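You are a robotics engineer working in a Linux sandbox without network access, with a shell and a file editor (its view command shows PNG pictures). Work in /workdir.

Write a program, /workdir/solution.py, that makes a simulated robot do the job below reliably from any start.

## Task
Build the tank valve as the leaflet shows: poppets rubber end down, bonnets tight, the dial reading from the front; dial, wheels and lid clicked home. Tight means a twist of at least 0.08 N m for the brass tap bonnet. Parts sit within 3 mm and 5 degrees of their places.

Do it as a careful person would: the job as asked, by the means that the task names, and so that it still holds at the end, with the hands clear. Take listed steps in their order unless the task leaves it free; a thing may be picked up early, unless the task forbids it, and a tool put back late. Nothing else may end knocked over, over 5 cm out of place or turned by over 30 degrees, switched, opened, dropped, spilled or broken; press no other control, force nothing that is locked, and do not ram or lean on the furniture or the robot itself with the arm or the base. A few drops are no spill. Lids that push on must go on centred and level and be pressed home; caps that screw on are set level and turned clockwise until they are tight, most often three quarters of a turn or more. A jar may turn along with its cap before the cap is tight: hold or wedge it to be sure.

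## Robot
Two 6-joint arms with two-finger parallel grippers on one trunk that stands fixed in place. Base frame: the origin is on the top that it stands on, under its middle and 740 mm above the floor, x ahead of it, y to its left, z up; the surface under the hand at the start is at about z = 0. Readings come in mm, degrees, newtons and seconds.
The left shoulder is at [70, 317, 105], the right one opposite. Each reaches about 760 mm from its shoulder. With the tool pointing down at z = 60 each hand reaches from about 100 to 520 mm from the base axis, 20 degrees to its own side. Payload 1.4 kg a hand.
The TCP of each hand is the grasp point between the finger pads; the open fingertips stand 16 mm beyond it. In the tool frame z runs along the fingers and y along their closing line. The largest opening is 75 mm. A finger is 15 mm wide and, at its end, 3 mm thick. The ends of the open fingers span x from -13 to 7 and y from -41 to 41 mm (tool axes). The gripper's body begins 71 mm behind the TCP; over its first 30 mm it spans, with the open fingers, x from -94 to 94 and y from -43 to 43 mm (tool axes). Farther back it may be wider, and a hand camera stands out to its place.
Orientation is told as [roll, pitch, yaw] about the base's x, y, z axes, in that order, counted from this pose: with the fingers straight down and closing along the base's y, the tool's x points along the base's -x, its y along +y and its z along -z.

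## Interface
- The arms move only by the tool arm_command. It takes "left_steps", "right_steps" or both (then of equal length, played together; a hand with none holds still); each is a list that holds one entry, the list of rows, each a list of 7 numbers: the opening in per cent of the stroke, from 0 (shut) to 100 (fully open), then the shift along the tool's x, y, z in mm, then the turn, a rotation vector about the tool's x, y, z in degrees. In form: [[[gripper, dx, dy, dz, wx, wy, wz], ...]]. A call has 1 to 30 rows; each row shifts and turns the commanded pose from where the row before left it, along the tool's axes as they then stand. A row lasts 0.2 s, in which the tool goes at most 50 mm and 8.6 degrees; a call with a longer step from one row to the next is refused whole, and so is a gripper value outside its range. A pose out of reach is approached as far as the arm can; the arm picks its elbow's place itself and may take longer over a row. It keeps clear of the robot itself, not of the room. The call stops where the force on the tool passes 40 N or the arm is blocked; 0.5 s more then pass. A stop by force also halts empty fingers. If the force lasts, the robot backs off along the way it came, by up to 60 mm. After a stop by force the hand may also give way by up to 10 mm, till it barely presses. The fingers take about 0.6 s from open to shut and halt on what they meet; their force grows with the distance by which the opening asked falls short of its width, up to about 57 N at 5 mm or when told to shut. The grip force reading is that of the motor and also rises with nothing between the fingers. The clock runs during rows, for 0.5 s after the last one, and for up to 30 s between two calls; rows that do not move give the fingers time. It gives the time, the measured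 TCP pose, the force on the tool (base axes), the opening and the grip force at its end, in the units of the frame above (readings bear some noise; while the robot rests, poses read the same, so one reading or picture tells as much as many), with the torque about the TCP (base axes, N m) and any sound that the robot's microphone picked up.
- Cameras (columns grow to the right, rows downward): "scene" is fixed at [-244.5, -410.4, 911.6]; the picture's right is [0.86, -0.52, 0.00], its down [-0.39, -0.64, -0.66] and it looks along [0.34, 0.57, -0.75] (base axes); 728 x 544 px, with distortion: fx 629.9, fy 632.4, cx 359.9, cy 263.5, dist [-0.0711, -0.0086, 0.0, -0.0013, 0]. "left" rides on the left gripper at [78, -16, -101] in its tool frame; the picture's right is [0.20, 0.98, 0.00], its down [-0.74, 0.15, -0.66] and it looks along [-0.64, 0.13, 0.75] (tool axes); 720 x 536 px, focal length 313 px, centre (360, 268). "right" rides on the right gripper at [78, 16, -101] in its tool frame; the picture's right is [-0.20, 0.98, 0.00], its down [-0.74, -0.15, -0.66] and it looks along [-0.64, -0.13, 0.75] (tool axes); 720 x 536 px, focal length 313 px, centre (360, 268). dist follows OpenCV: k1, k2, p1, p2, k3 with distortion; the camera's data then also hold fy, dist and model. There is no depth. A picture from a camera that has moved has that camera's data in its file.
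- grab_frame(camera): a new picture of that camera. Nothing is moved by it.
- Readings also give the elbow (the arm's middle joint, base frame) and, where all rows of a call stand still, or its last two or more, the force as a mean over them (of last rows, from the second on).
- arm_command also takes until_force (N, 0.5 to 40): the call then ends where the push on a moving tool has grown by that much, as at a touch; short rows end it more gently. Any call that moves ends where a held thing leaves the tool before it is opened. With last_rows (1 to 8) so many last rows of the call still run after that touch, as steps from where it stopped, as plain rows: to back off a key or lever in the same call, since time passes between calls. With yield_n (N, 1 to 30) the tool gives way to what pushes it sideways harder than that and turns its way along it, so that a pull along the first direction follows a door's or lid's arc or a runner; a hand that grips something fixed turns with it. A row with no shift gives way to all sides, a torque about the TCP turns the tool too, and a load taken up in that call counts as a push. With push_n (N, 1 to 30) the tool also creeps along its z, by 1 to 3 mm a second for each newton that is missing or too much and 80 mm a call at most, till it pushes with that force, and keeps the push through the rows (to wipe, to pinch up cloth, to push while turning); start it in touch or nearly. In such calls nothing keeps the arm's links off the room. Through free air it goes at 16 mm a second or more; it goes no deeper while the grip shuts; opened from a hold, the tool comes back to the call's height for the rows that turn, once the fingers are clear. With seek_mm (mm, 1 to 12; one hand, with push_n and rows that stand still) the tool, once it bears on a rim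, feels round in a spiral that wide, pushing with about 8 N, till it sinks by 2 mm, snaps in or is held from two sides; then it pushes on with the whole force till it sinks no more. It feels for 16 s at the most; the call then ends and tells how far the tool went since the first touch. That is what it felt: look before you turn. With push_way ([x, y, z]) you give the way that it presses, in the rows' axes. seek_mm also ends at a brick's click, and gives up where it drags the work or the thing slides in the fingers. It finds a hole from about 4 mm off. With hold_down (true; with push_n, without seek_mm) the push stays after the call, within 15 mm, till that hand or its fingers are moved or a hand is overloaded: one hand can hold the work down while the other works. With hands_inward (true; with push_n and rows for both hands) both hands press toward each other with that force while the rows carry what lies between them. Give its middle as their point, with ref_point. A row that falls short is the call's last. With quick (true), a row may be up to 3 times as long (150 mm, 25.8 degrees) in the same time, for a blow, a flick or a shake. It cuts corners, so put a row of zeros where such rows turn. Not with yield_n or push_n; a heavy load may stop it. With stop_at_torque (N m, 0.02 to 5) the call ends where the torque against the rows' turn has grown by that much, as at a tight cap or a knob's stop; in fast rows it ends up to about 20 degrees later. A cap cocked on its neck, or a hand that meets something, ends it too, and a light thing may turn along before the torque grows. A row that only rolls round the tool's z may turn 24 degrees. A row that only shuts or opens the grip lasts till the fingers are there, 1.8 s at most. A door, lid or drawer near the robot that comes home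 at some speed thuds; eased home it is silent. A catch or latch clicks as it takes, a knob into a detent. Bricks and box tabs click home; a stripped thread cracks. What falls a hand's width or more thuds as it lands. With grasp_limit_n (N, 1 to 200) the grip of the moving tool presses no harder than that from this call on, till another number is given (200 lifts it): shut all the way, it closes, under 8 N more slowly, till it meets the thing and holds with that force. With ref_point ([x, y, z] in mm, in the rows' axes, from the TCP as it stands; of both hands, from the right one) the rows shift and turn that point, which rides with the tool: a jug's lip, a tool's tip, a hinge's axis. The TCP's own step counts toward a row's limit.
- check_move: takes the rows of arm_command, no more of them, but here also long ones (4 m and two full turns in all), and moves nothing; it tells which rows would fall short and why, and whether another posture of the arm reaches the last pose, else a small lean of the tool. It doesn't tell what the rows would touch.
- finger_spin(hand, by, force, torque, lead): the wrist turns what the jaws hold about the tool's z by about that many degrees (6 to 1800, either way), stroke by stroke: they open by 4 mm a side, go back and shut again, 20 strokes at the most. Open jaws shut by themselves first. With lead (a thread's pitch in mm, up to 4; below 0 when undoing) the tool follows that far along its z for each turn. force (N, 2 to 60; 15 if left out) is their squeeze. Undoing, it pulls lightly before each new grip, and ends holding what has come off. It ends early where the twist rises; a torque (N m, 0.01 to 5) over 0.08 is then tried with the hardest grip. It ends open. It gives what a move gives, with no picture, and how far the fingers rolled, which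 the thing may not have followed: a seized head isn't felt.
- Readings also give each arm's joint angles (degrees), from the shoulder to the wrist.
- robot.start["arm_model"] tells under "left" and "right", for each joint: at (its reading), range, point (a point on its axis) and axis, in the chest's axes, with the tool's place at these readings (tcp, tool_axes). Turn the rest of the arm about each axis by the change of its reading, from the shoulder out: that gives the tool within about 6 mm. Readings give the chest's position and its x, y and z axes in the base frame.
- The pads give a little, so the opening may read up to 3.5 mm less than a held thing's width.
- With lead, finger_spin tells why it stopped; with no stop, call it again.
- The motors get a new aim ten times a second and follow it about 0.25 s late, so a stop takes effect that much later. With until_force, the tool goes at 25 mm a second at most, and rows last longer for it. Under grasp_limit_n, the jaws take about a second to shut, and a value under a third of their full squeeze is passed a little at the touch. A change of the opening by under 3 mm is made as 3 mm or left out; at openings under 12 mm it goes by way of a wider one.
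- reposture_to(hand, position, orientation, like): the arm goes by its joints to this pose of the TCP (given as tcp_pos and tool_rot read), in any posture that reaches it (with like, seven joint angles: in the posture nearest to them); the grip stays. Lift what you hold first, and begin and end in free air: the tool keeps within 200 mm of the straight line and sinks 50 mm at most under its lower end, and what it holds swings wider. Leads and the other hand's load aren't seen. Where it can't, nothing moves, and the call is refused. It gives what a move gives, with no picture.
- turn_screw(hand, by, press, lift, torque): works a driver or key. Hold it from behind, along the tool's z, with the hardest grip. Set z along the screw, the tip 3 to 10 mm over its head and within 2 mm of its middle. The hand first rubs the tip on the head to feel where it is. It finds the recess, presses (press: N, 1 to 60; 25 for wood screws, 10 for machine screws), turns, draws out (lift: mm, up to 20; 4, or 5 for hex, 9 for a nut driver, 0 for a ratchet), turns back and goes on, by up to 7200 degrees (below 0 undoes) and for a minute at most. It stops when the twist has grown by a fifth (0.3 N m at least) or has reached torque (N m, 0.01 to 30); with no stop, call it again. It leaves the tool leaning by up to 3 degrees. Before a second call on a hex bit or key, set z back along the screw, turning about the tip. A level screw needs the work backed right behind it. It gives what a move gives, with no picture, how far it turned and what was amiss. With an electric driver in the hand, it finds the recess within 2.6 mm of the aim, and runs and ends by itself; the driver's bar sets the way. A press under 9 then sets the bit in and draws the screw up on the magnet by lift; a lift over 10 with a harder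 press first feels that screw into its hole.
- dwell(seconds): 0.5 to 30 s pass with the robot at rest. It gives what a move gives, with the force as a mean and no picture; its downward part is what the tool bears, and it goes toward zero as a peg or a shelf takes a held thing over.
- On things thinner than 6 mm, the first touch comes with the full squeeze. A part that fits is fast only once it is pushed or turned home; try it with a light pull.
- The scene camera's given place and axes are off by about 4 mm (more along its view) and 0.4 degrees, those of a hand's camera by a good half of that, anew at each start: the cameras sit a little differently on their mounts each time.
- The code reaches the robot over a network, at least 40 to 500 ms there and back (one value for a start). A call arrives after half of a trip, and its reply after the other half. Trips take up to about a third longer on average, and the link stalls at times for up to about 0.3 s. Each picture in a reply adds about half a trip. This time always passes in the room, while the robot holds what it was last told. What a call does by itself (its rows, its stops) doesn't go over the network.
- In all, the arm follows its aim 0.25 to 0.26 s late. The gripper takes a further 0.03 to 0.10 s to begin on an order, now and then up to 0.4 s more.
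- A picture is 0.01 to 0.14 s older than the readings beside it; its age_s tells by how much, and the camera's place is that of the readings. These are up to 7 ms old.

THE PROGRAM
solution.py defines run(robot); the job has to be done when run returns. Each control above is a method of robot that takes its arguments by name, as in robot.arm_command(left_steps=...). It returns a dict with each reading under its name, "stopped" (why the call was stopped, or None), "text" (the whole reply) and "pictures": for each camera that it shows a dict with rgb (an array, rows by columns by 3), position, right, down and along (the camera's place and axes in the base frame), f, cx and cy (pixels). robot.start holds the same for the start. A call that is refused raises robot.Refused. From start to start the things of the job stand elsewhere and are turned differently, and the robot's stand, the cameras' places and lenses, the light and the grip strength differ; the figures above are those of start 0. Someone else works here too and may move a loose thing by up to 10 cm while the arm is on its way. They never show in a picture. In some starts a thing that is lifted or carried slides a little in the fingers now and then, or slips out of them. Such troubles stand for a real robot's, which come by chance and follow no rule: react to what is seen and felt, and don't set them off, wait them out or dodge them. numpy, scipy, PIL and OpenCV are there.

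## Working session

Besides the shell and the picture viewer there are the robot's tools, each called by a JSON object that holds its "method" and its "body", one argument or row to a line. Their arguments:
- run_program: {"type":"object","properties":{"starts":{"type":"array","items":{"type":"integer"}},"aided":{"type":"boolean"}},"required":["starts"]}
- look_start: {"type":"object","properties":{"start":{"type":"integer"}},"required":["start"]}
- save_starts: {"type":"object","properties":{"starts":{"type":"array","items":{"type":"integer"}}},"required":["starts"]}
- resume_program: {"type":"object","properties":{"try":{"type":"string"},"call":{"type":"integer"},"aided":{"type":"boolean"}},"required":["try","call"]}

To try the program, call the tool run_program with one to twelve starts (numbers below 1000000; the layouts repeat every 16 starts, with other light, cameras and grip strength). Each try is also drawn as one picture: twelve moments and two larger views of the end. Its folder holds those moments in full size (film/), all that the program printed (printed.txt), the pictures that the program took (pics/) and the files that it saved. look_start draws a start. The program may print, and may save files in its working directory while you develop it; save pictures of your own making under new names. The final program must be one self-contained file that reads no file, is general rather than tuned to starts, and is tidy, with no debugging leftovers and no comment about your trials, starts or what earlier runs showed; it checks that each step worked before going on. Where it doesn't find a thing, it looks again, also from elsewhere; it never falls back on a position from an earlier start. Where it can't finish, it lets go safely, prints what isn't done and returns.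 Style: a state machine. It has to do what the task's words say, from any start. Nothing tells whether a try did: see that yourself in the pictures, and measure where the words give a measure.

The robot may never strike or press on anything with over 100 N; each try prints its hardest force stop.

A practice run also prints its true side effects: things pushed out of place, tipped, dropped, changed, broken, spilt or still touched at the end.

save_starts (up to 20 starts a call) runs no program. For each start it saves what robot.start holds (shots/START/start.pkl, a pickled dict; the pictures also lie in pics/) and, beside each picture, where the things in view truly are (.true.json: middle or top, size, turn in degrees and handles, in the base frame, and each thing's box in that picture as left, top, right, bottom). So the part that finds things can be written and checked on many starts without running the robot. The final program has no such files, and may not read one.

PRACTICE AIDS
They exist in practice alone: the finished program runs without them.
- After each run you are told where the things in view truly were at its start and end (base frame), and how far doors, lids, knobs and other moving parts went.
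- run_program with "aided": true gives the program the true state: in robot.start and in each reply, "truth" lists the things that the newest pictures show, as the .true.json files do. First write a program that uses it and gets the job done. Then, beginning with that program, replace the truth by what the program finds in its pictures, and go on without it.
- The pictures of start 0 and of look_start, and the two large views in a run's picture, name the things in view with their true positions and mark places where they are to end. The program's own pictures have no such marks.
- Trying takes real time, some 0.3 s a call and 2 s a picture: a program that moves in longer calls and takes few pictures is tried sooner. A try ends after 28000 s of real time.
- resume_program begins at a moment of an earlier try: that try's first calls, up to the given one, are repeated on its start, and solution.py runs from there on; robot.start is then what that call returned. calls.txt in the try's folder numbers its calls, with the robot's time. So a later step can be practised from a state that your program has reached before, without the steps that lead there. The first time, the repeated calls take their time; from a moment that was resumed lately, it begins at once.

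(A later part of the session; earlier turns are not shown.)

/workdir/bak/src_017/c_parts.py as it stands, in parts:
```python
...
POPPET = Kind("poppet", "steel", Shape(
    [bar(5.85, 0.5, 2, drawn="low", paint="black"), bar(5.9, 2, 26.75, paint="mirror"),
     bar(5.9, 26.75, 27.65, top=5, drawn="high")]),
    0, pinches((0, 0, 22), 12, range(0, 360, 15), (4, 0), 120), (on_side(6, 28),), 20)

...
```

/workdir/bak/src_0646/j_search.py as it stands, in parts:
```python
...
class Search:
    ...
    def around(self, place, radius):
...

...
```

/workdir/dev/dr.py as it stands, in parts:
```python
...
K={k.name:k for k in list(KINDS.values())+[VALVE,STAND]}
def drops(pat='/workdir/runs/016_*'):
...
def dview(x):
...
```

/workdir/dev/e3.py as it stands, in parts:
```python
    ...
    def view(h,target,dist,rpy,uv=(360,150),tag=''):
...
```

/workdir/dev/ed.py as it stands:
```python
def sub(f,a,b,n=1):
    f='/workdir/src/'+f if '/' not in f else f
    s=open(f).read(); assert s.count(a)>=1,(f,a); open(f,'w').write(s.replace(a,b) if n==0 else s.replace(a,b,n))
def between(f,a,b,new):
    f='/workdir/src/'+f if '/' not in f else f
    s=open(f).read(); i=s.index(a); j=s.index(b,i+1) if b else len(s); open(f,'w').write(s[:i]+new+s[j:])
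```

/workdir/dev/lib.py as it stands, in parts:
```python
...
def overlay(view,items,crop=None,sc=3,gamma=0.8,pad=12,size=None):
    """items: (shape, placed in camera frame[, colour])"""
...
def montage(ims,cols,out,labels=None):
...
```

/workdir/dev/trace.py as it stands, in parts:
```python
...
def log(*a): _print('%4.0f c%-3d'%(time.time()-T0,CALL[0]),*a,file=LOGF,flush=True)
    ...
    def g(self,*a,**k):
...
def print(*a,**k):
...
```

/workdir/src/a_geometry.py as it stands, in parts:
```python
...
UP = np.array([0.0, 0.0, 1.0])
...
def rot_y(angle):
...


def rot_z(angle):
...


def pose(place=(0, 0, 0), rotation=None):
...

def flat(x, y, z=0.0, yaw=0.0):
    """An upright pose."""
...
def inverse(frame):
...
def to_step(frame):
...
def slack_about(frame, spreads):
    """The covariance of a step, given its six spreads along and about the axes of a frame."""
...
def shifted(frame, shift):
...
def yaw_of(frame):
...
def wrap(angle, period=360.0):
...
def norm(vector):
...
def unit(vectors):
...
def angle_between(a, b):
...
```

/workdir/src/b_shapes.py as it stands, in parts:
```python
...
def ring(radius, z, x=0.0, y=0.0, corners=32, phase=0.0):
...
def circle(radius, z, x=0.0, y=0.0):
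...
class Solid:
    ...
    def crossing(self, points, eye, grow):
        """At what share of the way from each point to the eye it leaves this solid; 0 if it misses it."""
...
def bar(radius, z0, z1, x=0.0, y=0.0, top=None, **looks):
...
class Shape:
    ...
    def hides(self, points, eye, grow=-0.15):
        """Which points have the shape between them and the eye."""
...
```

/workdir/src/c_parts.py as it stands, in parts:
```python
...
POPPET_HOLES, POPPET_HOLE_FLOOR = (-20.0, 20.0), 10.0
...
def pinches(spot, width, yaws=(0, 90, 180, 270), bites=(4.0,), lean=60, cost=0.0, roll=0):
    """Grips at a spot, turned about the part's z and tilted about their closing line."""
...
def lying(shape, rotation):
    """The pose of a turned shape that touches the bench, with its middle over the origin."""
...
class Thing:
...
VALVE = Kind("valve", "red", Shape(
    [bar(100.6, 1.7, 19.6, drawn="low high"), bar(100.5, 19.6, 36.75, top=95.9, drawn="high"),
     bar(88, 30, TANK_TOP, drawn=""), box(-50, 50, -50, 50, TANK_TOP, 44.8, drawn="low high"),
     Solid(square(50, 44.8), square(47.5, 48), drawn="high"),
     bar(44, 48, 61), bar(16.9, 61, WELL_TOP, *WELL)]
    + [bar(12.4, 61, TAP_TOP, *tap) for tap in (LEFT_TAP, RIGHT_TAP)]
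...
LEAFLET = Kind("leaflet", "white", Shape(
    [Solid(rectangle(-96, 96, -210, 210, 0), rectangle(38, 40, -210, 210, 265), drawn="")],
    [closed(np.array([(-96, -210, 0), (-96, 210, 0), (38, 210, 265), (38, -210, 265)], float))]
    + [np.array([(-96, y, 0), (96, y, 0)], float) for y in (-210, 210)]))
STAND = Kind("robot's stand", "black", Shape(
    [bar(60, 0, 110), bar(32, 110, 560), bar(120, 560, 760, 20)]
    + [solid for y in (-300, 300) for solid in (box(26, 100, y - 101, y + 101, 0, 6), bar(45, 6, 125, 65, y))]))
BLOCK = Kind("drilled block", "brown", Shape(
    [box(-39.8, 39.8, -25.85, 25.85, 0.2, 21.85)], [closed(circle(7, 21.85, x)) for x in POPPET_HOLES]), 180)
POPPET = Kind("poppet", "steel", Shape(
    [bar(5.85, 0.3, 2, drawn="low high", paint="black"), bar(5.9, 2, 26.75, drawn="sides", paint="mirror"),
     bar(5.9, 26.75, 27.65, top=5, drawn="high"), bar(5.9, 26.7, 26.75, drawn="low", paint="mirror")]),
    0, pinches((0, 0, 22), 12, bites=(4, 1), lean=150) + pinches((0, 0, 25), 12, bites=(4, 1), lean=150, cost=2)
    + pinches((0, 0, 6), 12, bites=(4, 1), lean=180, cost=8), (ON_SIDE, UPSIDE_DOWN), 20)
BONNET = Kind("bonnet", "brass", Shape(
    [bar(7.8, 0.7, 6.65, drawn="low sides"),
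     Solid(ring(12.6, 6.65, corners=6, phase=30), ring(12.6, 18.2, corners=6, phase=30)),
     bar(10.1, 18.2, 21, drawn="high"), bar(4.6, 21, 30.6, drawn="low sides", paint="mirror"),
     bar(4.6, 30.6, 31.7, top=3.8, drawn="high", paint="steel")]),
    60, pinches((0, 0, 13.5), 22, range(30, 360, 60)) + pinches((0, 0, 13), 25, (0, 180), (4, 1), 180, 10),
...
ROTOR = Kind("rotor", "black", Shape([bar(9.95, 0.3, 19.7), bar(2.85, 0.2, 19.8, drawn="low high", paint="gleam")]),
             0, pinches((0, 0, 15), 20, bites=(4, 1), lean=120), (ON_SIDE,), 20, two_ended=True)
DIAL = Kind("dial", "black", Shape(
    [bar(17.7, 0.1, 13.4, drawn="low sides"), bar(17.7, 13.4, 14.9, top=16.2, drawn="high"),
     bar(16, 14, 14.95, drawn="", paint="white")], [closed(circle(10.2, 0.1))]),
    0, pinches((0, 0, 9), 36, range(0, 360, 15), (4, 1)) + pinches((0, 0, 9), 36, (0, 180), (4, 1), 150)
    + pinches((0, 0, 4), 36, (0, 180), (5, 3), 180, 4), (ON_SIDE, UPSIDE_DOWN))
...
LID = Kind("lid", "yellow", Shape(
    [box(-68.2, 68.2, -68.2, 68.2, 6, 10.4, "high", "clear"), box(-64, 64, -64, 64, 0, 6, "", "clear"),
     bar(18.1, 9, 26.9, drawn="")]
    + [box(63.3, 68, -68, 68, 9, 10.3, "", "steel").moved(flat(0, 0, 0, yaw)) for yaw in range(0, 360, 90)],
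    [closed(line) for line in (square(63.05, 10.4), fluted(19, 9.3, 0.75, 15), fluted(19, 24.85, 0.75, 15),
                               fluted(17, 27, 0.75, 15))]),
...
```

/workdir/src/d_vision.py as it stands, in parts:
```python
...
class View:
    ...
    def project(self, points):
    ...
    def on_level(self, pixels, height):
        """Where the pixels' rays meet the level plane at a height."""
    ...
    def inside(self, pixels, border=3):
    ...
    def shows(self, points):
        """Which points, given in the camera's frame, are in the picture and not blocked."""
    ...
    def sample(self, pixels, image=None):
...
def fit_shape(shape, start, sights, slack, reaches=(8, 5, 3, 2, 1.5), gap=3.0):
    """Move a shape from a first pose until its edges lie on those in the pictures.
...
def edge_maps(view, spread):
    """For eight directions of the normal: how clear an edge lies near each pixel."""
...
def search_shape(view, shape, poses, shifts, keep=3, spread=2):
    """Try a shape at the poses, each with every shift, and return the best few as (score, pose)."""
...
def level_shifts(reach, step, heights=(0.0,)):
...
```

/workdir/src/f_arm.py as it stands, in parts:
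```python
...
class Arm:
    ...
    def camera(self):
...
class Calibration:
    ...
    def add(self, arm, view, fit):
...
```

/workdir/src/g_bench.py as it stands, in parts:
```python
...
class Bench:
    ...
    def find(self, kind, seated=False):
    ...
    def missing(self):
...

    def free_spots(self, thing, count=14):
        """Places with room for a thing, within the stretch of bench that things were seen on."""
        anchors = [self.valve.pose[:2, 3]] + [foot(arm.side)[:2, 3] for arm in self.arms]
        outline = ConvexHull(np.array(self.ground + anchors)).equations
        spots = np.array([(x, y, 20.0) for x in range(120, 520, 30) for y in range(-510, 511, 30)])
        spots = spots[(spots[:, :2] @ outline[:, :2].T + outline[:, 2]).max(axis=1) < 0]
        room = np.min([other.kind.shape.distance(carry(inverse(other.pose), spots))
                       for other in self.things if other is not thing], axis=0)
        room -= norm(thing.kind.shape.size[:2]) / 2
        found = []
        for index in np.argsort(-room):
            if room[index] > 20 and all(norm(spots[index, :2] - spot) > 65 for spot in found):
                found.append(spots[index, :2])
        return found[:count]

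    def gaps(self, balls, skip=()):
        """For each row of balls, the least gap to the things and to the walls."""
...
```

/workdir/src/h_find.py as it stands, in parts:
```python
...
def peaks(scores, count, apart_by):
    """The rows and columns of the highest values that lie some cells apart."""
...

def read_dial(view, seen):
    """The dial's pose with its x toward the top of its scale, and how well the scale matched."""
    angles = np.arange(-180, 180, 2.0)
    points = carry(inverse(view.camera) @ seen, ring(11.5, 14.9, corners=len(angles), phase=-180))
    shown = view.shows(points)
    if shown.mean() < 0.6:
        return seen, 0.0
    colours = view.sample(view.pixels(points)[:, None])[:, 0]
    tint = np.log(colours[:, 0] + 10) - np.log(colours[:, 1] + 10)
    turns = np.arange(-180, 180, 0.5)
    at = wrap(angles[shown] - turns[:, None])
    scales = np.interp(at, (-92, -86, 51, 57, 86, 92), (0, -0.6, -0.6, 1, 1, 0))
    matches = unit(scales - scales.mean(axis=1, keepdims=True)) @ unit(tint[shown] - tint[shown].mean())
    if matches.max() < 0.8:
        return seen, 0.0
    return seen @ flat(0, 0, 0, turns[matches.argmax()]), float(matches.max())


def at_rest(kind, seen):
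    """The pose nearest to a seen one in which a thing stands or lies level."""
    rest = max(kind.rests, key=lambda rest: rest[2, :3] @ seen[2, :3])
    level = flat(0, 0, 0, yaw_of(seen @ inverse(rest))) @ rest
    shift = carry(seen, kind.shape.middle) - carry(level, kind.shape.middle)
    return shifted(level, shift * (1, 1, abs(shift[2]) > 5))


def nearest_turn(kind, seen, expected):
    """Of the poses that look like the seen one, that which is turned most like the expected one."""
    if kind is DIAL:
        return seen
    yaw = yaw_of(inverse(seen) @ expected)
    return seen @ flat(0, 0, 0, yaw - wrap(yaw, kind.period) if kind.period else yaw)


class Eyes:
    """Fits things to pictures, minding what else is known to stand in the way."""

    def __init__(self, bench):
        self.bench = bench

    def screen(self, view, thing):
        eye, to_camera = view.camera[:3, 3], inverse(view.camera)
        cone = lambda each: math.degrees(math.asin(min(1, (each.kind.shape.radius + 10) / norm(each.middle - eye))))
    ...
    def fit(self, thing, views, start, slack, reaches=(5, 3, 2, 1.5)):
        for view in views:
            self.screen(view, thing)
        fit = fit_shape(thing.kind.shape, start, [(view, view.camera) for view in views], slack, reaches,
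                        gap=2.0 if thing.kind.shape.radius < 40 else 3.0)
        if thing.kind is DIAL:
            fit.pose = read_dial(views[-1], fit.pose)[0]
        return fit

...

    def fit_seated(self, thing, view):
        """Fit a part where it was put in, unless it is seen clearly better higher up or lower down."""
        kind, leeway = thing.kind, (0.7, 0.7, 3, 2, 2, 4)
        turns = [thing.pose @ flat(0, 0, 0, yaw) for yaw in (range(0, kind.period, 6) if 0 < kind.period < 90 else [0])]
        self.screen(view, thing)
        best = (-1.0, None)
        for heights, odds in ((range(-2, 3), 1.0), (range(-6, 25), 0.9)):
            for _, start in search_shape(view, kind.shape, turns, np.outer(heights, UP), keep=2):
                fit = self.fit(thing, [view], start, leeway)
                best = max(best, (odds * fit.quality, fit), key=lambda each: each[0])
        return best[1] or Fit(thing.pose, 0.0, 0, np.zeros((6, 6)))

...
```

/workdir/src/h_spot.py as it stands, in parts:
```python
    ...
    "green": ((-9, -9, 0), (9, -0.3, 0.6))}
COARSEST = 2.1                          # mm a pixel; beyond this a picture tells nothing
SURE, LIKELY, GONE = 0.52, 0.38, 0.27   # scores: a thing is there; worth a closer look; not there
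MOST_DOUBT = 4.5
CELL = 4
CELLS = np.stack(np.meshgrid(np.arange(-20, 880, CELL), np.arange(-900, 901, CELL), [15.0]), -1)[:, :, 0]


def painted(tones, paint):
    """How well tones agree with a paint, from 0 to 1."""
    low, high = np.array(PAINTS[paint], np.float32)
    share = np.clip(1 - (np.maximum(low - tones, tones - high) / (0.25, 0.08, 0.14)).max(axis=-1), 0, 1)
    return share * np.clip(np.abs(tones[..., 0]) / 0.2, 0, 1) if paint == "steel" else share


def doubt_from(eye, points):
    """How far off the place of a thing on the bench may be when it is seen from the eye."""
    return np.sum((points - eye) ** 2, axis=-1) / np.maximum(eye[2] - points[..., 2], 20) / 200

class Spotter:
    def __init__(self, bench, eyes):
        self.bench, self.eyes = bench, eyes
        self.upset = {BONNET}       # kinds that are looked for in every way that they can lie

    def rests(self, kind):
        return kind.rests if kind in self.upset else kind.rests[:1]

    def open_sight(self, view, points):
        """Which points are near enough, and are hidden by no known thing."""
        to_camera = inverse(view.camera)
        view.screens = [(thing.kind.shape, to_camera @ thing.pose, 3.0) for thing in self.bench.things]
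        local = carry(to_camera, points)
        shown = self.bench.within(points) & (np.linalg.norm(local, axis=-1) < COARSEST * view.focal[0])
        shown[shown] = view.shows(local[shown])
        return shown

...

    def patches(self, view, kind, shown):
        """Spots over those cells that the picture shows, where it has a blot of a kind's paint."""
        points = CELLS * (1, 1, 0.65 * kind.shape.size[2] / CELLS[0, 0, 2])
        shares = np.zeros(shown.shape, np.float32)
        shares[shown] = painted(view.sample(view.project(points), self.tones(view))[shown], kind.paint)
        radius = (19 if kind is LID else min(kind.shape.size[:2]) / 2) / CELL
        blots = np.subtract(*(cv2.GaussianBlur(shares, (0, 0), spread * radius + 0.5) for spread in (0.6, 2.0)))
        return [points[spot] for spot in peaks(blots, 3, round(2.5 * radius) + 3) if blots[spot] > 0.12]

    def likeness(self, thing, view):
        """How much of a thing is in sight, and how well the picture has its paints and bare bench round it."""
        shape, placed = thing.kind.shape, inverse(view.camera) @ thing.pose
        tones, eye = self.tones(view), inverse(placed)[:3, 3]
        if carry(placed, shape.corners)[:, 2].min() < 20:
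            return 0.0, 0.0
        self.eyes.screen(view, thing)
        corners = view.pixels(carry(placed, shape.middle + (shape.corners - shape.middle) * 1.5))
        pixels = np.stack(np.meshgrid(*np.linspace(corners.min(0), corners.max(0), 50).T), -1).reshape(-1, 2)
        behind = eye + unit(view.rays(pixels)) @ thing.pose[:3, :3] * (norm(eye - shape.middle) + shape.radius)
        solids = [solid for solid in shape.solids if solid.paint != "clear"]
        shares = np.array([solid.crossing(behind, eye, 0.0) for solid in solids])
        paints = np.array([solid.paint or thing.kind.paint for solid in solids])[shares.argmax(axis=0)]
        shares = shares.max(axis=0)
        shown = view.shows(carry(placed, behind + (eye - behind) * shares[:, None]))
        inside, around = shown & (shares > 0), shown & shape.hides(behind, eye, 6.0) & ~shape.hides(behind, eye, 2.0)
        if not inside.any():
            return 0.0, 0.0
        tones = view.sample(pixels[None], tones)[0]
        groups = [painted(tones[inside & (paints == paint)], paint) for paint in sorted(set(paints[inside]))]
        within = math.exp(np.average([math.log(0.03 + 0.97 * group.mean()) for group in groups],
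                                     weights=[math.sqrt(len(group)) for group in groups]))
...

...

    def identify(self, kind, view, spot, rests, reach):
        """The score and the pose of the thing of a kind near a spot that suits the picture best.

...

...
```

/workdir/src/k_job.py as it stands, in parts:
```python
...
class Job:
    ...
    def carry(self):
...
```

```bash
cd /workdir && cat > dev/e.py <<'E'
import sys
from ed import *
exec(sys.stdin.read())
E
python3 dev/e.py <<'E'
f='c_parts.py'
between(f,'    [bar(5.85, 0.3, 2,','    0, pinches((0, 0, 22)','''    [bar(5.85, 0.5, 2, drawn="low", paint="black"), bar(5.9, 2, 26.75, paint="mirror"),
     bar(5.9, 26.75, 27.65, top=5, drawn="high")]),
''')
f='g_bench.py'
sub(f,'''    def free_spots(''','''    def floor(self, points):
        """The height of the bench, or of the known things on it, under each point."""
        places = np.reshape(points, (-1, 3)) * (1, 1, 0)
        heights = np.zeros(len(places))
        for thing in self.things:
            if thing.kind not in (STAND, LEAFLET) and (thing.seated or thing.kind is BLOCK):
                local, shape = inverse(thing.pose), thing.kind.shape
                near = np.flatnonzero(np.linalg.norm((places - thing.middle)[:, :2], axis=1) < shape.radius)
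                for solid in shape.solids:
                    shares = solid.crossing(carry(local, places[near]), carry(local, thing.middle + UP * 1e5), 0.0)
                    heights[near] = np.maximum(heights[near], shares * 1e5)
        return heights.reshape(np.shape(points)[:-1])

    def gap(self, point, skip=()):
        return self.gaps(np.r_[point, 0][None], skip)

    def free_spots(''')

f='h_find.py'
between(f,'def read_dial(','class Eyes','''def read_dial(view, seen):
    """The dial's pose with its x toward the top of its scale, or None if the scale is not to be seen."""
    angles = np.arange(-180, 180, 2.0)
    points = carry(inverse(view.camera) @ seen, ring(11.5, 14.9, corners=len(angles), phase=-180))
    shown = view.shows(points)
    if shown.mean() < 0.6 or seen[2, 2] < 0.8:
        return None
    colours = view.sample(view.pixels(points)[:, None])[:, 0]
    tint = np.log(colours[:, 0] + 10) - np.log(colours[:, 1] + 10)
    turns = np.arange(-180, 180, 0.5)
    at = wrap(angles[shown] - turns[:, None])
    scales = np.interp(at, (-92, -86, 51, 57, 86, 92), (0, -0.6, -0.6, 1, 1, 0))
    matches = unit(scales - scales.mean(axis=1, keepdims=True)) @ unit(tint[shown] - tint[shown].mean())
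    return seen @ flat(0, 0, 0, turns[matches.argmax()]) if matches.max() > 0.8 else None


def at_rest(kind, seen):
    """The pose near a seen one in which a thing stands or lies level, or None if it leans."""
    rest, seen = max(itertools.product(kind.rests, seen @ kind.turns),
                     key=lambda pair: round(pair[0][2, :3] @ pair[1][2, :3], 6))
    if angle_between(rest[2, :3], seen[2, :3]) > 11:
        return None
    level = flat(0, 0, 0, yaw_of(seen @ inverse(rest))) @ rest
    shift = carry(seen, kind.shape.middle) - carry(level, kind.shape.middle)
    return shifted(level, shift * (1, 1, abs(shift[2]) > 5))


def first_of(*poses):
    return next(each for each in poses if each is not None)


def nearest_turn(kind, seen, expected):
    """Of the poses that look like the seen one, that which is turned most like the expected one."""
    seen = max(seen @ kind.turns, key=lambda each: np.sum(each[:3, :3] * expected[:3, :3]))
    return seen if kind.period else seen @ flat(0, 0, 0, yaw_of(inverse(seen) @ expected))


''')
between(f,'        fit = fit_shape(thing.kind.shape, start, [(view, view.camera) for view in views]','    def fit_seated','''        return fit_shape(thing.kind.shape, start, [(view, view.camera) for view in views], slack, reaches,
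                         gap=2.0 if thing.kind.shape.radius < 40 else 3.0)

    def fit_resting(self, thing, views, start, leaning=False):
        """Fit a thing that rests on something level, or that leans anyhow."""
        middle = inverse(start) @ pose(carry(start, thing.kind.shape.middle))
        spin = 0.1 if thing.kind.period == 0 and abs(start[2, 2]) > 0.99 else 6
        return self.fit(thing, views, start, slack_about(middle, (3, 3, 3, 6, 6, 6) if leaning else (3, 3, 1, 0.4, 0.4, spin)))

''')
f='h_spot.py'
between(f,'COARSEST = ','def painted','''COARSEST = 2.1                          # mm a pixel; beyond this a picture tells nothing
SURE, LIKELY, GONE = 0.52, 0.36, 0.27   # scores: a thing is there; worth another look; not there
MOST_DOUBT = 4.5
CELL = 4
CELLS = np.stack(np.meshgrid(np.arange(-20, 880, CELL), np.arange(-900, 901, CELL), [0.0]), -1)[:, :, 0]


@dataclass(eq=False)
class Lead:
    """What may be a missing thing."""
    thing: Thing
    score: float
    view: View


''')
between(f,'class Spotter','    def open_sight','''class Spotter:
    def __init__(self, bench, eyes):
        self.bench, self.eyes = bench, eyes
        self.upset = {BONNET}       # kinds that are looked for in every way that they can lie
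        self.fallen = set()         # and those that may also lie on other things, or lean on them
        self.leads = []

''')
between(f,'    def patches(',"    def likeness",'''    def patches(self, view, kind, cells, shown):
        """Spots over the shown cells where the picture has a blot of a kind's paint, or edges on that paint."""
        points = cells + UP * (0.5 if kind in self.fallen else 0.65) * kind.shape.size[2]
        pixels = view.project(points)
        tones, edges = view.sample(pixels, self.tones(view)), view.sample(pixels, edge_maps(view, 2).max(axis=0))
        cues = [painted(tones, kind.paint)]
        if kind is POPPET or kind in self.fallen:
            cues.append(edges * painted(tones, "mirror" if kind is POPPET else kind.paint))
        radius, spots = (19 if kind is LID else min(kind.shape.size[:2]) / 2) / CELL, []
        for cue in cues:
            blots = np.subtract(*(cv2.GaussianBlur(cue * shown, (0, 0), spread * radius + 0.5) for spread in (0.7, 2.2)))
            spots += [points[spot] for spot in peaks(blots * shown, 4, round(2.5 * radius) + 3)
                      if blots[spot] > 0.1 and all(norm(points[spot] - other) > 8 for other in spots)]
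        return spots

''')
sub(f,'''        if not inside.any():''','''        around[around] = view.shows(carry(inverse(view.camera), view.on_level(pixels[around], 0))) if around.any() else []
        if not inside.any():''')
between(f,'    def identify(',None,'''    def marked(self, kind, view, seen):
        """A seen pose, turned as the marks on the thing tell: the dial's scale, and the poppet's black end."""
        def brightness(placed):
            end = np.vstack([ring(radius, z, corners=16) for radius, z in ((1.5, 0.5), (3.5, 0.5), (5.9, 1.2))])
            eye = carry(inverse(placed), view.camera[:3, 3])
            end = carry(inverse(view.camera) @ placed, end[~kind.shape.hides(end + 0.3 * unit(eye - end), eye)])
            end = end[view.shows(end)]
            return np.percentile(view.sample(view.pixels(end)[None], self.tones(view))[..., 0], 30) if len(end) > 3 else -0.7

        self.eyes.screen(view, Thing(kind, seen))
        if kind is POPPET:
            return min((seen, seen @ kind.end_over_end), key=lambda each: brightness(each) - 0.25 * each[2, 2])
        return first_of(read_dial(view, seen), seen) if kind is DIAL else seen

    def identify(self, kind, view, spot, reach, floor):
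        """The thing of a kind near a spot that suits the picture best."""
        eye, shape, best = view.camera[:3, 3], kind.shape, Lead(None, 0.0, view)
        shifts = level_shifts(reach, max(2 * norm(spot - eye) / view.focal[0], reach / 16))
        trials = [([rest], 0.93 if rank else 1.0) for rank, rest in enumerate(kind.rests[:None if kind in self.upset else 1])]
        if kind in self.fallen and shape.radius < 40 and self.bench.gap(spot) < shape.radius and doubt_from(eye, spot) < 2.5:
            trials.append(([lying(shape, rot_y(tilt) @ rot_z(spin)) for tilt in np.arange(22.5, 180, 22.5)
                            for spin in np.arange(0, kind.period or 30, 30)], 0.85))
        for rests, odds in trials:
            leaning, poses = len(rests) > 1, []
            for rest in rests if odds > best.score + 0.3 * leaning else ():
                middle = carry(rest, shape.middle)
                place = eye + (spot - eye) * (floor + middle[2] - eye[2]) / (spot[2] - eye[2])
                period = kind.period if abs(rest[2, 2]) > 0.99 else 360
                turns = np.arange(0, period, 22.5 if leaning else min(15, 400 / shape.radius, period / 4)) if period else [0]
                poses += [flat(*place, yaw) @ pose(-middle) @ rest for yaw in turns]
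            self.eyes.screen(view, Thing(kind, pose(spot - shape.middle)))
            for promise, start in search_shape(view, shape, poses, shifts, keep=8 if leaning else 3):
                if (promise + 0.25) * odds > max(best.score, 0.55):
                    fit = self.eyes.fit_resting(Thing(kind, start), [view], start, leaning)
                    thing = Thing(kind, self.marked(kind, view, fit.pose), doubt=doubt_from(eye, spot))
                    if self.bench.gap(thing.middle) > 1:
                        best = max(best, Lead(thing, odds * self.score(thing, view, fit), view), key=lambda lead: lead.score)
        return best

    def candidates(self, view, kind):
        """The things of a kind that the picture may show."""
        cells = CELLS + UP * self.bench.floor(CELLS)[..., None] * (kind in self.fallen)
        spots = [(spot, 10 + 0.45 * kind.shape.radius)
                 for spot in self.patches(view, kind, cells, self.open_sight(view, cells + UP * 12))]
        spots += [(lead.thing.middle, 6 + 2 * lead.thing.doubt) for lead in self.leads
                  if lead.thing.kind is kind and self.open_sight(view, lead.thing.middle[None])[0]]
        found = [self.identify(kind, view, spot, reach, self.bench.floor(spot) * (kind in self.fallen)) for spot, reach in spots]
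        for block in self.bench.find(BLOCK) if kind is POPPET else ():
            for x in POPPET_HOLES:
                spot = carry(block.pose, UP * POPPET_HOLE_FLOOR + kind.shape.middle + (x, 0, 0))
                found.append(self.identify(kind, view, spot, 5, POPPET_HOLE_FLOOR))
        return sorted((lead for lead in found if lead.score > LIKELY), key=lambda lead: -lead.score)

    def agreed(self, first, second):
        """The thing that two leads stand for if they show the same from two sides, or else None."""
        eyes = np.array([lead.view.camera[:3, 3] for lead in (first, second)])
        middles = np.array([lead.thing.middle for lead in (first, second)])
        rays, doubt = unit(middles - eyes), min(first.thing.doubt, second.thing.doubt)
        depths = np.linalg.lstsq(rays.T * (1, -1), middles[1] - middles[0], rcond=None)[0]
        ends = middles + rays * depths[:, None]
        if (first.thing.kind is not second.thing.kind or angle_between(*rays) < 20 or doubt > MOST_DOUBT
                or np.abs(depths).max() > 25 or norm(ends[0] - ends[1]) > 2 + first.thing.doubt + second.thing.doubt):
            return None
        options = []
        for lead in (first, second):
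            thing = Thing(lead.thing.kind, shifted(lead.thing.pose, ends.mean(axis=0) - lead.thing.middle), doubt=doubt)
            thing.pose = self.eyes.fit_resting(thing, [first.view, second.view], thing.pose, True).pose
            options += [(min(self.rescore(each, view).score for view in (first.view, second.view)), each)
                        for each in (thing, lead.thing)]
        score, thing = max(options, key=lambda option: option[0] - 0.05 * (at_rest(option[1].kind, option[1].pose) is None))
        return thing if score > LIKELY else None

    def rescore(self, thing, view):
        """Fit a thing to a picture from its present pose."""
        fit = self.eyes.fit_resting(thing, [view], thing.pose, at_rest(thing.kind, thing.pose) is None)
        seen = Thing(thing.kind, self.marked(thing.kind, view, fit.pose), doubt=doubt_from(view.camera[:3, 3], thing.middle))
        return Lead(seen, self.score(seen, view, fit), view)

    def discover(self, view):
        """Add the missing things that the picture shows well, or that it bears out. Returns new leads."""
        new = []
        for kind in self.bench.missing():
            for lead in self.candidates(view, kind):
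                thing = lead.thing
                if kind not in self.bench.missing() or self.bench.gap(thing.middle) < 1:
                    continue
                plain = carry(thing.pose, kind.shape.corners)[:, 2].min() < 13 and at_rest(kind, thing.pose) is not None
                if not (plain and lead.score > SURE and thing.doubt < MOST_DOUBT):
                    thing = next(filter(None, (self.agreed(old, lead) for old in self.leads)), None)
                if thing:
                    thing.pose = first_of(at_rest(kind, thing.pose), thing.pose)
                    self.bench.things.append(thing)
                    self.bench.ground.append(thing.pose[:2, 3])
                elif all(norm(other.thing.middle - lead.thing.middle) > 8 for other in new):
                    new.append(lead)
        self.leads = [lead for lead in self.leads + new
                      if lead.thing.kind in self.bench.missing() and self.bench.gap(lead.thing.middle) > 1][-16:]
        view.maps.clear()
        return new

    def confirm(self, thing, view):
        """Look for a thing round where it was last seen. Take its pose, or strike it off if it is gone."""
        self.bench.things.remove(thing)
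        kind, floor = thing.kind, carry(thing.pose, thing.kind.shape.corners)[:, 2].min()
        same = self.rescore(thing, view)
        other = self.identify(kind, view, thing.middle, 8 + 3 * thing.doubt + 0.3 * kind.shape.radius, floor * (floor > 5))
        best = same if same.score > other.score - 0.02 else other
        if best.score < GONE:
            return False
        thing.pose, thing.doubt = self.marked(kind, view, nearest_turn(kind, best.thing.pose, thing.pose)), best.thing.doubt
        self.bench.things.append(thing)
        return True

    def review(self, view, skip=None):
        """Bring up to date the loose things that the picture shows well. Returns those that are gone."""
        gone = []
        for thing in [thing for thing in self.bench.things if not thing.seated and thing is not skip]:
            doubt = doubt_from(view.camera[:3, 3], thing.middle)
            in_sight, likeness = self.likeness(thing, view) if doubt < 3 else (0, 0)
            if in_sight > 0.85 and (doubt < 0.6 * thing.doubt or likeness < 0.5):
                if self.confirm(thing, view):
                    thing.pose = first_of(at_rest(thing.kind, thing.pose), thing.pose)
                else:
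                    gone.append(thing)
        return gone

''')
E
cat > dev/d9.py <<'E'
"""evaluate discovery on the drop dataset"""
from dr import *
from multiprocessing import Pool
def bench_of(x):
    b=Bench([]); b.things=[Thing(K[n],p,s) for n,p,s in x['things']]; b.valve=b.things[1]; return b
def go(g):
    t=g[-1]['truth']; kind=K[g[0]['what']]; c=np.array(t['centre'],float); b=bench_of(g[0]); b.missing=lambda:[kind] if len(b.things)==n else []; n=len(b.things)
    S=Spotter(b,Eyes(b)); S.upset.add(kind); S.fallen.add(kind); out=f"{g[0]['run']}/{g[0]['call']} {kind.name:11s} z{c[2]:.0f} t{t['tilt']:3d} "; t0=time.time(); ok=False
    for k,x in enumerate(g):
        v=dview(x); L=S.discover(v)
        if len(b.things)>n:
            th=b.things[-1]; e=norm(th.middle-c); tl=angle_between(th.pose[:3,2],UP); dt=abs(tl-t['tilt']); dt=min(dt,abs(180-tl-t['tilt'])) if kind is ROTOR else dt
            ok=e<7 and dt<10
            out+=f" view{k} err {th.middle-c} tilt {tl:.0f} {'' if ok else 'WRONG'}"; 
            conf=[]
            for y in g[k+1:]:
                p=th.pose; r=S.confirm(th,dview(y)); 
                if not r: b.things.append(th)
                d=to_step(inverse(p)@th.pose); conf.append((r,round(norm(th.middle-c)),round(norm(d[3:])))); ok&=r and norm(d[3:])<12
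            out+=f" conf {conf}"
            break
        out+=' ['+' '.join(f"{l.score:.2f}@{norm(l.thing.middle-c):.0f}" for l in L)+']'
    else: out+=' NOT FOUND'
    return ok and k==0,out+' %.0fs'%(time.time()-t0)
if __name__=='__main__':
    G=[g for g in drops() if eval(sys.argv[1] if len(sys.argv)>1 else '1',dict(w=g[0]['what'],t=g[-1]['truth'],id=f"{g[0]['run']}/{g[0]['call']}"))]; n=0
    with Pool(2) as p:
        for ok,o in p.imap(go,G):
            n+=ok
            if not ok or len(sys.argv)>2: print(o)
    print(n,'of',len(G),'at once')
E
time OMP_NUM_THREADS=1 python3 dev/d9.py
```

```text
114/81 rotor       z10 t 90  [0.49@1 0.40@86] view1 err [-0.07 -0.5  -0.05] tilt 90  conf [(True, 0, 1)] 2s
114/128 poppet      z6 t 90  [] view1 err [-1.33  0.7  -0.1 ] tilt 90  conf [(True, 3, 0)] 2s
115/121 poppet      z6 t 90  [0.48@71] view1 err [-1.57 -3.22 -0.1 ] tilt 90  conf [(True, 1, 173)] 3s
115/159 hose stub   z17 t 90  [0.51@3] view1 err [1.37 0.37 0.1 ] tilt 90  conf [(True, 2, 1)] 47s
115/188 poppet      z6 t 90  [0.46@3 0.37@340] view1 err [ 0.38  1.68 -0.1 ] tilt 90  conf [(True, 3, 1)] 3s
117/51 poppet      z6 t 90  view0 err [ 0.58  0.16 -0.1 ] tilt 90  conf [(True, 2, 1), (False, 2, 0)] 2s
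117/68 dial        z50 t 19  [] [0.45@324 0.43@271 0.36@255] [] NOT FOUND 4s
117/85 hose stub   z16 t 90  view0 err [ 0.42  0.2  -0.25] tilt 90  conf [(False, 1, 0), (True, 2, 0)] 9s
117/103 poppet      z6 t 90  [] view1 err [-0.7   1.36 -0.1 ] tilt 90  conf [(True, 5, 179)] 3s
117/141 hose stub   z93 t  0  [] [0.57@1 0.39@148 0.36@241] view2 err [ -55.16 -114.82  -75.9 ] tilt 90 WRONG conf [] 64s
119/137 rotor       z50 t  0  [0.40@145 0.39@99] [0.63@1] [0.39@141] NOT FOUND 6s
119/179 poppet      z6 t 90  [0.52@92 0.51@57 0.50@187 0.49@219 0.43@47] view1 err [ 32.75 -85.66   6.93] tilt 42 WRONG conf [(True, 93, 1)] 4s
120/54 poppet      z6 t 90  [0.43@57 0.40@329] [0.46@1 0.40@157] view2 err [-0.51  0.2  -0.1 ] tilt 90  conf [] 3s
120/156 poppet      z6 t 90  view0 err [-0.38 -0.79 -0.1 ] tilt 90  conf [(True, 1, 179), (True, 2, 1)] 2s
121/86 hose stub   z18 t 82  [] [0.38@216] [0.47@2] NOT FOUND 49s
121/169 poppet      z6 t 90  [0.45@5 0.43@199 0.41@97] view1 err [ 1.32 -1.61 -0.1 ] tilt 90  conf [(True, 2, 1)] 3s
121/187 red wheel   z13 t 44  [] [0.42@1] [] NOT FOUND 10s
123/51 poppet      z6 t 90  [0.49@4] view1 err [-1.36  1.13 -0.1 ] tilt 90  conf [(True, 3, 14)] 4s
123/70 poppet      z6 t 90  [0.47@289] [0.47@202 0.43@170 0.38@221] [0.50@63 0.42@148 0.38@67] NOT FOUND 6s
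123/123 green wheel z8 t180  view0 err [-0.3   1.24  0.  ] tilt 0 WRONG conf [(True, 0, 180), (True, 1, 1)] 2s
125/51 poppet      z54 t  0  [0.41@182] [] [0.44@293 0.36@164] NOT FOUND 5s
125/71 hose stub   z17 t168  view0 err [2.01 0.98 0.14] tilt 167  conf [(True, 1, 1), (True, 3, 122)] 24s
125/112 poppet      z46 t 90  [0.41@125] [0.40@229 0.38@3] view2 err [ 4.18 -0.83 -5.96] tilt 90 WRONG conf [] 7s
125/129 dial        z8 t  0  [0.47@484 0.43@141] view1 err [ 0.55 -0.75 -0.48] tilt 0  conf [(True, 1, 0)] 3s
40 of 64 at once
real	3m52.976s
user	7m36.399s
sys	0m1.735s
```

```bash
cd /workdir && cat > dev/d10.py <<'E'
"""score at the true place + cue; draws"""
from d9 import *
ims=[];labs=[]; FI=[];FL=[]
for g in drops():
    t=g[-1]['truth']; kind=K[g[0]['what']]; c=np.array(t['centre'],float)
    if not eval(sys.argv[1],dict(w=kind.name,t=t,id=f"{g[0]['run']}/{g[0]['call']}")): continue
    b=bench_of(g[0]); S=Spotter(b,Eyes(b)); S.upset.add(kind); S.fallen.add(kind); out=f"{g[0]['run']}/{g[0]['call']} {kind.name} z{c[2]:.0f}"
    for x in g:
        v=dview(x); cells=CELLS+UP*b.floor(CELLS)[...,None]
        sp=S.patches(v,kind,cells,S.open_sight(v,cells+UP*12)); d=min([norm((s-c)[:2]) for s in sp],default=99)
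        l=S.identify(kind,v,c,10,b.floor(c))
        if l.thing:
            f=S.eyes.fit_resting(l.thing,[v],l.thing.pose); ins,lk=S.likeness(l.thing,v)
            out+=f" | u{l.thing.doubt:.1f} cue{d:.0f} s{l.score:.2f} q{f.quality:.2f} n{f.points} l{lk:.2f} v{ins:.1f}"
            ims.append(overlay(v,[(kind.shape,inverse(v.camera)@l.thing.pose)],size=120,pad=8)[::-1,::-1]); labs.append(f"{x['run']}/{x['call']} {l.score:.2f}")
        else: out+=f" | cue{d:.0f} none"
        if len(sys.argv)>2:
            for l in S.candidates(v,kind):
                if norm(l.thing.middle-c)>12: FI.append(overlay(v,[(kind.shape,inverse(v.camera)@l.thing.pose)],size=120,pad=14)[::-1,::-1]); FL.append(f"{x['run']}/{x['call']} {l.score:.2f}")
    print(out)
montage(ims+FI,12,'v/a.png',labs+FL)
E
time OMP_NUM_THREADS=1 python3 dev/d10.py "w=='poppet'" 1
```

```text
114/128 poppet z6 | u1.6 cue134 s0.62 q0.79 n79 l0.93 v1.0 | u1.4 cue11 s0.60 q0.65 n99 l0.98 v1.0 | u2.0 cue88 s0.67 q0.88 n77 l0.94 v1.0
115/121 poppet z6 | u2.3 cue65 s0.63 q0.80 n64 l0.98 v1.0 | u1.2 cue9 s0.52 q0.67 n96 l0.98 v1.0 | u2.1 cue98 s0.57 q0.76 n82 l0.90 v1.0
115/188 poppet z6 | u2.9 cue7 s0.47 q0.60 n47 l0.92 v0.8 | u1.8 cue204 s0.61 q0.78 n86 l0.94 v1.0 | u1.4 cue13 s0.50 q0.64 n74 l0.96 v1.0
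117/51 poppet z6 | u2.4 cue18 s0.56 q0.69 n71 l0.98 v1.0 | u1.2 cue9 s0.61 q0.81 n77 l0.92 v1.0 | u2.4 cue92 s0.14 q0.82 n17 l0.97 v0.2
117/103 poppet z6 | u2.5 cue99 s0.61 q0.71 n70 l0.96 v1.0 | u1.6 cue20 s0.62 q0.77 n95 l0.97 v1.0 | u1.6 cue7 s0.45 q0.59 n68 l0.93 v1.0
119/179 poppet z6 | u2.1 cue38 s0.56 q0.73 n71 l0.93 v1.0 | u1.9 cue88 s0.71 q0.86 n104 l0.97 v1.0 | u2.1 cue15 s0.59 q0.74 n74 l0.98 v1.0
120/54 poppet z6 | u2.5 cue48 s0.53 q0.70 n62 l0.98 v1.0 | u1.6 cue6 s0.46 q0.60 n73 l0.95 v1.0 | u2.1 cue24 s0.61 q0.77 n83 l0.96 v1.0
120/156 poppet z6 | u2.9 cue22 s0.57 q0.75 n55 l0.96 v1.0 | u2.0 cue4 s0.53 q0.60 n87 l0.98 v1.0 | u1.6 cue2 s0.46 q0.55 n65 l0.93 v1.0
121/169 poppet z6 | u1.5 cue8 s0.43 q0.69 n87 l0.81 v1.0 | u1.2 cue11 s0.57 q0.71 n96 l0.96 v1.0 | u1.2 cue192 s0.44 q0.52 n104 l0.97 v1.0
123/51 poppet z6 | u1.5 cue5 s0.51 q0.58 n85 l0.98 v1.0 | u2.1 cue22 s0.61 q0.73 n91 l0.97 v1.0 | u2.1 cue170 s0.53 q0.61 n77 l0.99 v1.0
123/70 poppet z6 | u1.6 cue123 s0.48 q0.82 n75 l0.71 v1.0 | u1.7 cue70 s0.66 q0.81 n107 l0.96 v1.0 | u2.3 cue55 s0.45 q0.63 n26 l0.99 v0.4
125/51 poppet z54 | u1.9 cue52 s0.36 q0.84 n65 l0.50 v1.0 | u1.6 cue96 s0.50 q0.78 n88 l0.83 v0.9 | u2.7 cue66 s0.54 q0.84 n79 l0.72 v1.0
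125/112 poppet z46 | u2.4 cue31 s0.55 q0.85 n64 l0.82 v1.0 | u1.4 cue5 s0.39 q0.70 n90 l0.67 v1.0 | u1.2 cue144 s0.57 q0.82 n92 l0.84 v1.0
real	1m8.949s
user	1m7.198s
sys	0m0.325s
```

View /workdir/v/a.png

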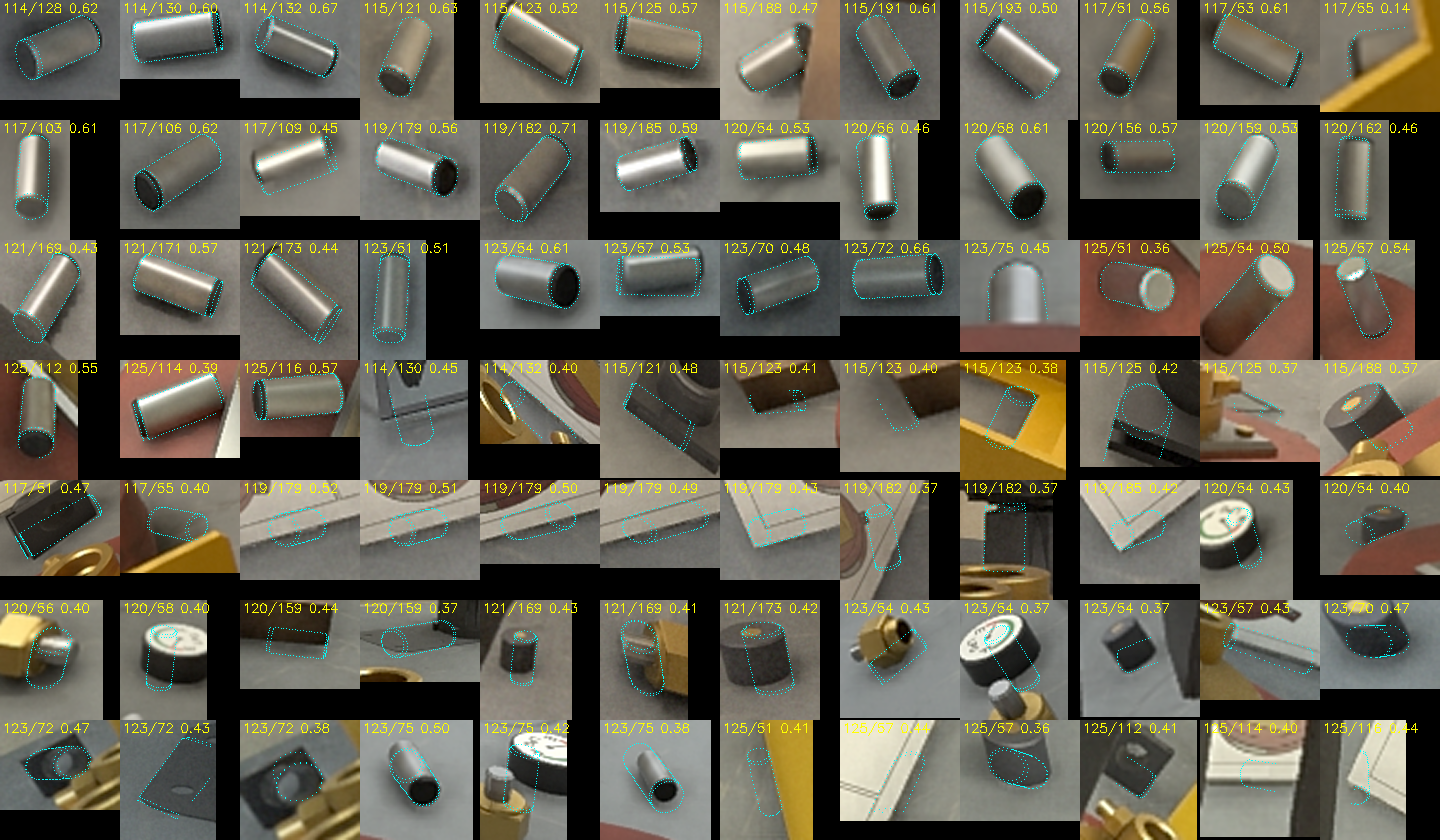

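```bash
cd /workdir && cat > dev/d11.py <<'E'
from d9 import *
ims=[];labs=[]
for g in drops():
    t=g[-1]['truth']; kind=K[g[0]['what']]; c=np.array(t['centre'],float)
    for x in g:
        if f"{x['run']}/{x['call']}" not in sys.argv[1:]: continue
        b=bench_of(g[0]); S=Spotter(b,Eyes(b)); S.upset.add(kind); S.fallen.add(kind)
        v=dview(x); cells=CELLS+UP*b.floor(CELLS)[...,None]; shown=S.open_sight(v,cells+UP*12)
        sp=S.patches(v,kind,cells,shown); im=v.rgb[...,::-1].copy(); e=(edge_maps(v,2).max(axis=0)*255).astype(np.uint8); e=np.dstack([e]*3)
        for u in v.project((cells+UP*12)[shown]).astype(int): e[u[1],u[0]]=(255,0,0)
        for I in (im,e):
            for s in sp: cv2.circle(I,tuple(v.project(s).astype(int).tolist()),8,(0,0,255),2)
            cv2.circle(I,tuple(v.project(c).astype(int).tolist()),22,(0,255,0),1)
            ims.append(I[::-1,::-1].copy()); labs.append(x['call'])
montage(ims,2,'v/a.png',labs)
E
OMP_NUM_THREADS=1 python3 dev/d11.py 114/128 117/103
```

```text
(no output)
```

View /workdir/v/a.png

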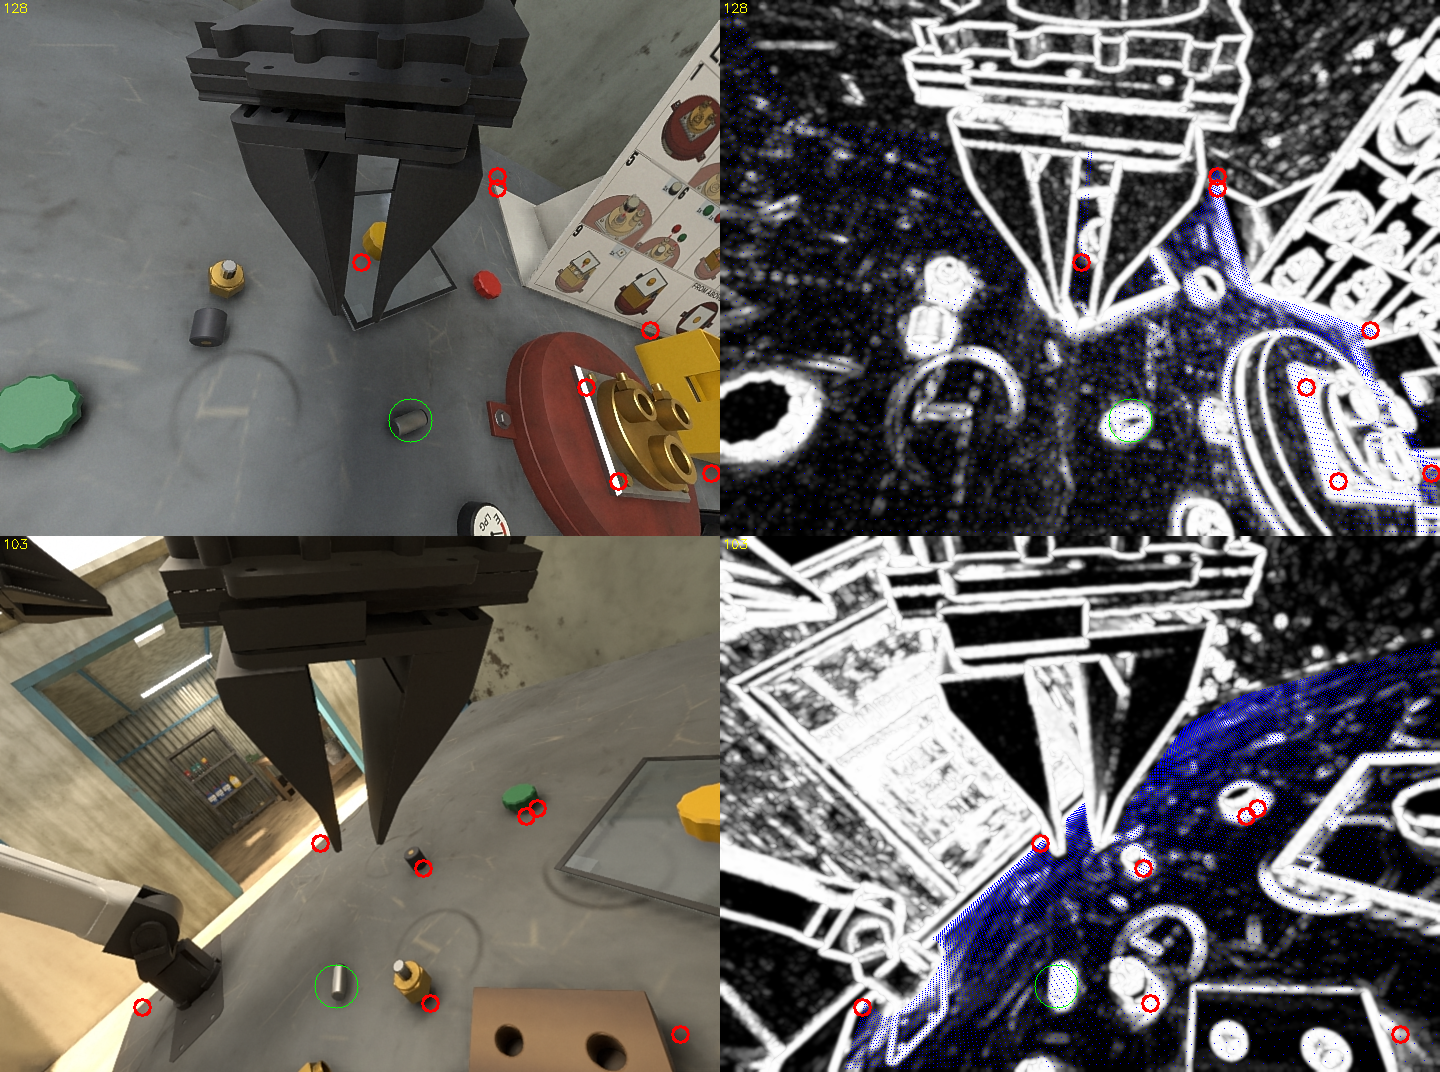

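```bash
cd /workdir && python3 dev/e.py <<'E'
f='h_spot.py'
between(f,'        tones, edges = view.sample(pixels','    def likeness','''        tones, edges = view.sample(pixels, self.tones(view)), view.sample(pixels, edge_maps(view, 2).max(axis=0))
        cues = [] if kind is POPPET else [(painted(tones, kind.paint) * shown, shown, 3)]
        if kind is POPPET or kind in self.fallen:
            fitting = cv2.blur(painted(tones, "mirror" if kind is POPPET else kind.paint), (3, 3))
            cues.append((edges, fitting * cv2.erode(shown.astype(np.uint8), np.ones((3, 3))), 6 if kind is POPPET else 2))
        radius, spots = (19 if kind is LID else max(8, min(kind.shape.size[:2]) / 2)) / CELL, []
        for cue, weights, count in cues:
            blots = weights * np.subtract(*(cv2.GaussianBlur(cue, (0, 0), spread * radius + 0.5) for spread in (0.6, 2.0)))
            spots += [points[spot] for spot in peaks(blots, count, round(2.5 * radius) + 3)
                      if blots[spot] > 0.12 and all(norm(points[spot] - other) > 8 for other in spots)]
        return spots

''')
sub(f,'''        around[around] = view.shows(carry(inverse(view.camera), view.on_level(pixels[around], 0))) if around.any() else []
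''','''        if thing.kind in self.fallen:
            local = inverse(self.bench.valve.pose)
            around &= ~VALVE.shape.hides(carry(local, view.on_level(pixels, 0)), carry(local, view.camera[:3, 3]), 2.0)
''')
E
OMP_NUM_THREADS=1 python3 dev/d10.py "w=='poppet'" 1 | sed 's/ q[^|]*//g'
```

```text
114/128 poppet z6 | u1.6 cue14 s0.62| u1.4 cue11 s0.60| u2.0 cue14 s0.67
115/121 poppet z6 | u2.3 cue6 s0.63| u1.2 cue9 s0.52| u2.1 cue18 s0.57
115/188 poppet z6 | u2.9 cue4 s0.47| u1.8 cue18 s0.60| u1.4 cue8 s0.50
117/51 poppet z6 | u2.4 cue18 s0.56| u1.2 cue9 s0.61| u2.4 cue96 s0.14
117/103 poppet z6 | u2.5 cue17 s0.61| u1.6 cue16 s0.62| u1.6 cue2 s0.45
119/179 poppet z6 | u2.1 cue19 s0.56| u1.9 cue17 s0.71| u2.1 cue17 s0.59
120/54 poppet z6 | u2.5 cue11 s0.53| u1.6 cue6 s0.46| u2.1 cue17 s0.61
120/156 poppet z6 | u2.9 cue16 s0.57| u2.0 cue7 s0.53| u1.6 cue7 s0.46
121/169 poppet z6 | u1.5 cue4 s0.43| u1.2 cue8 s0.57| u1.2 cue7 s0.44
123/51 poppet z6 | u1.5 cue5 s0.51| u2.1 cue14 s0.61| u2.1 cue17 s0.53
123/70 poppet z6 | u1.6 cue7 s0.48| u1.7 cue11 s0.66| u2.3 cue61 s0.46
125/51 poppet z54 | u1.9 cue88 s0.36| u1.6 cue138 s0.50| u2.7 cue126 s0.55
125/112 poppet z46 | u2.4 cue42 s0.55| u1.4 cue211 s0.39| u1.2 cue222 s0.57
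```

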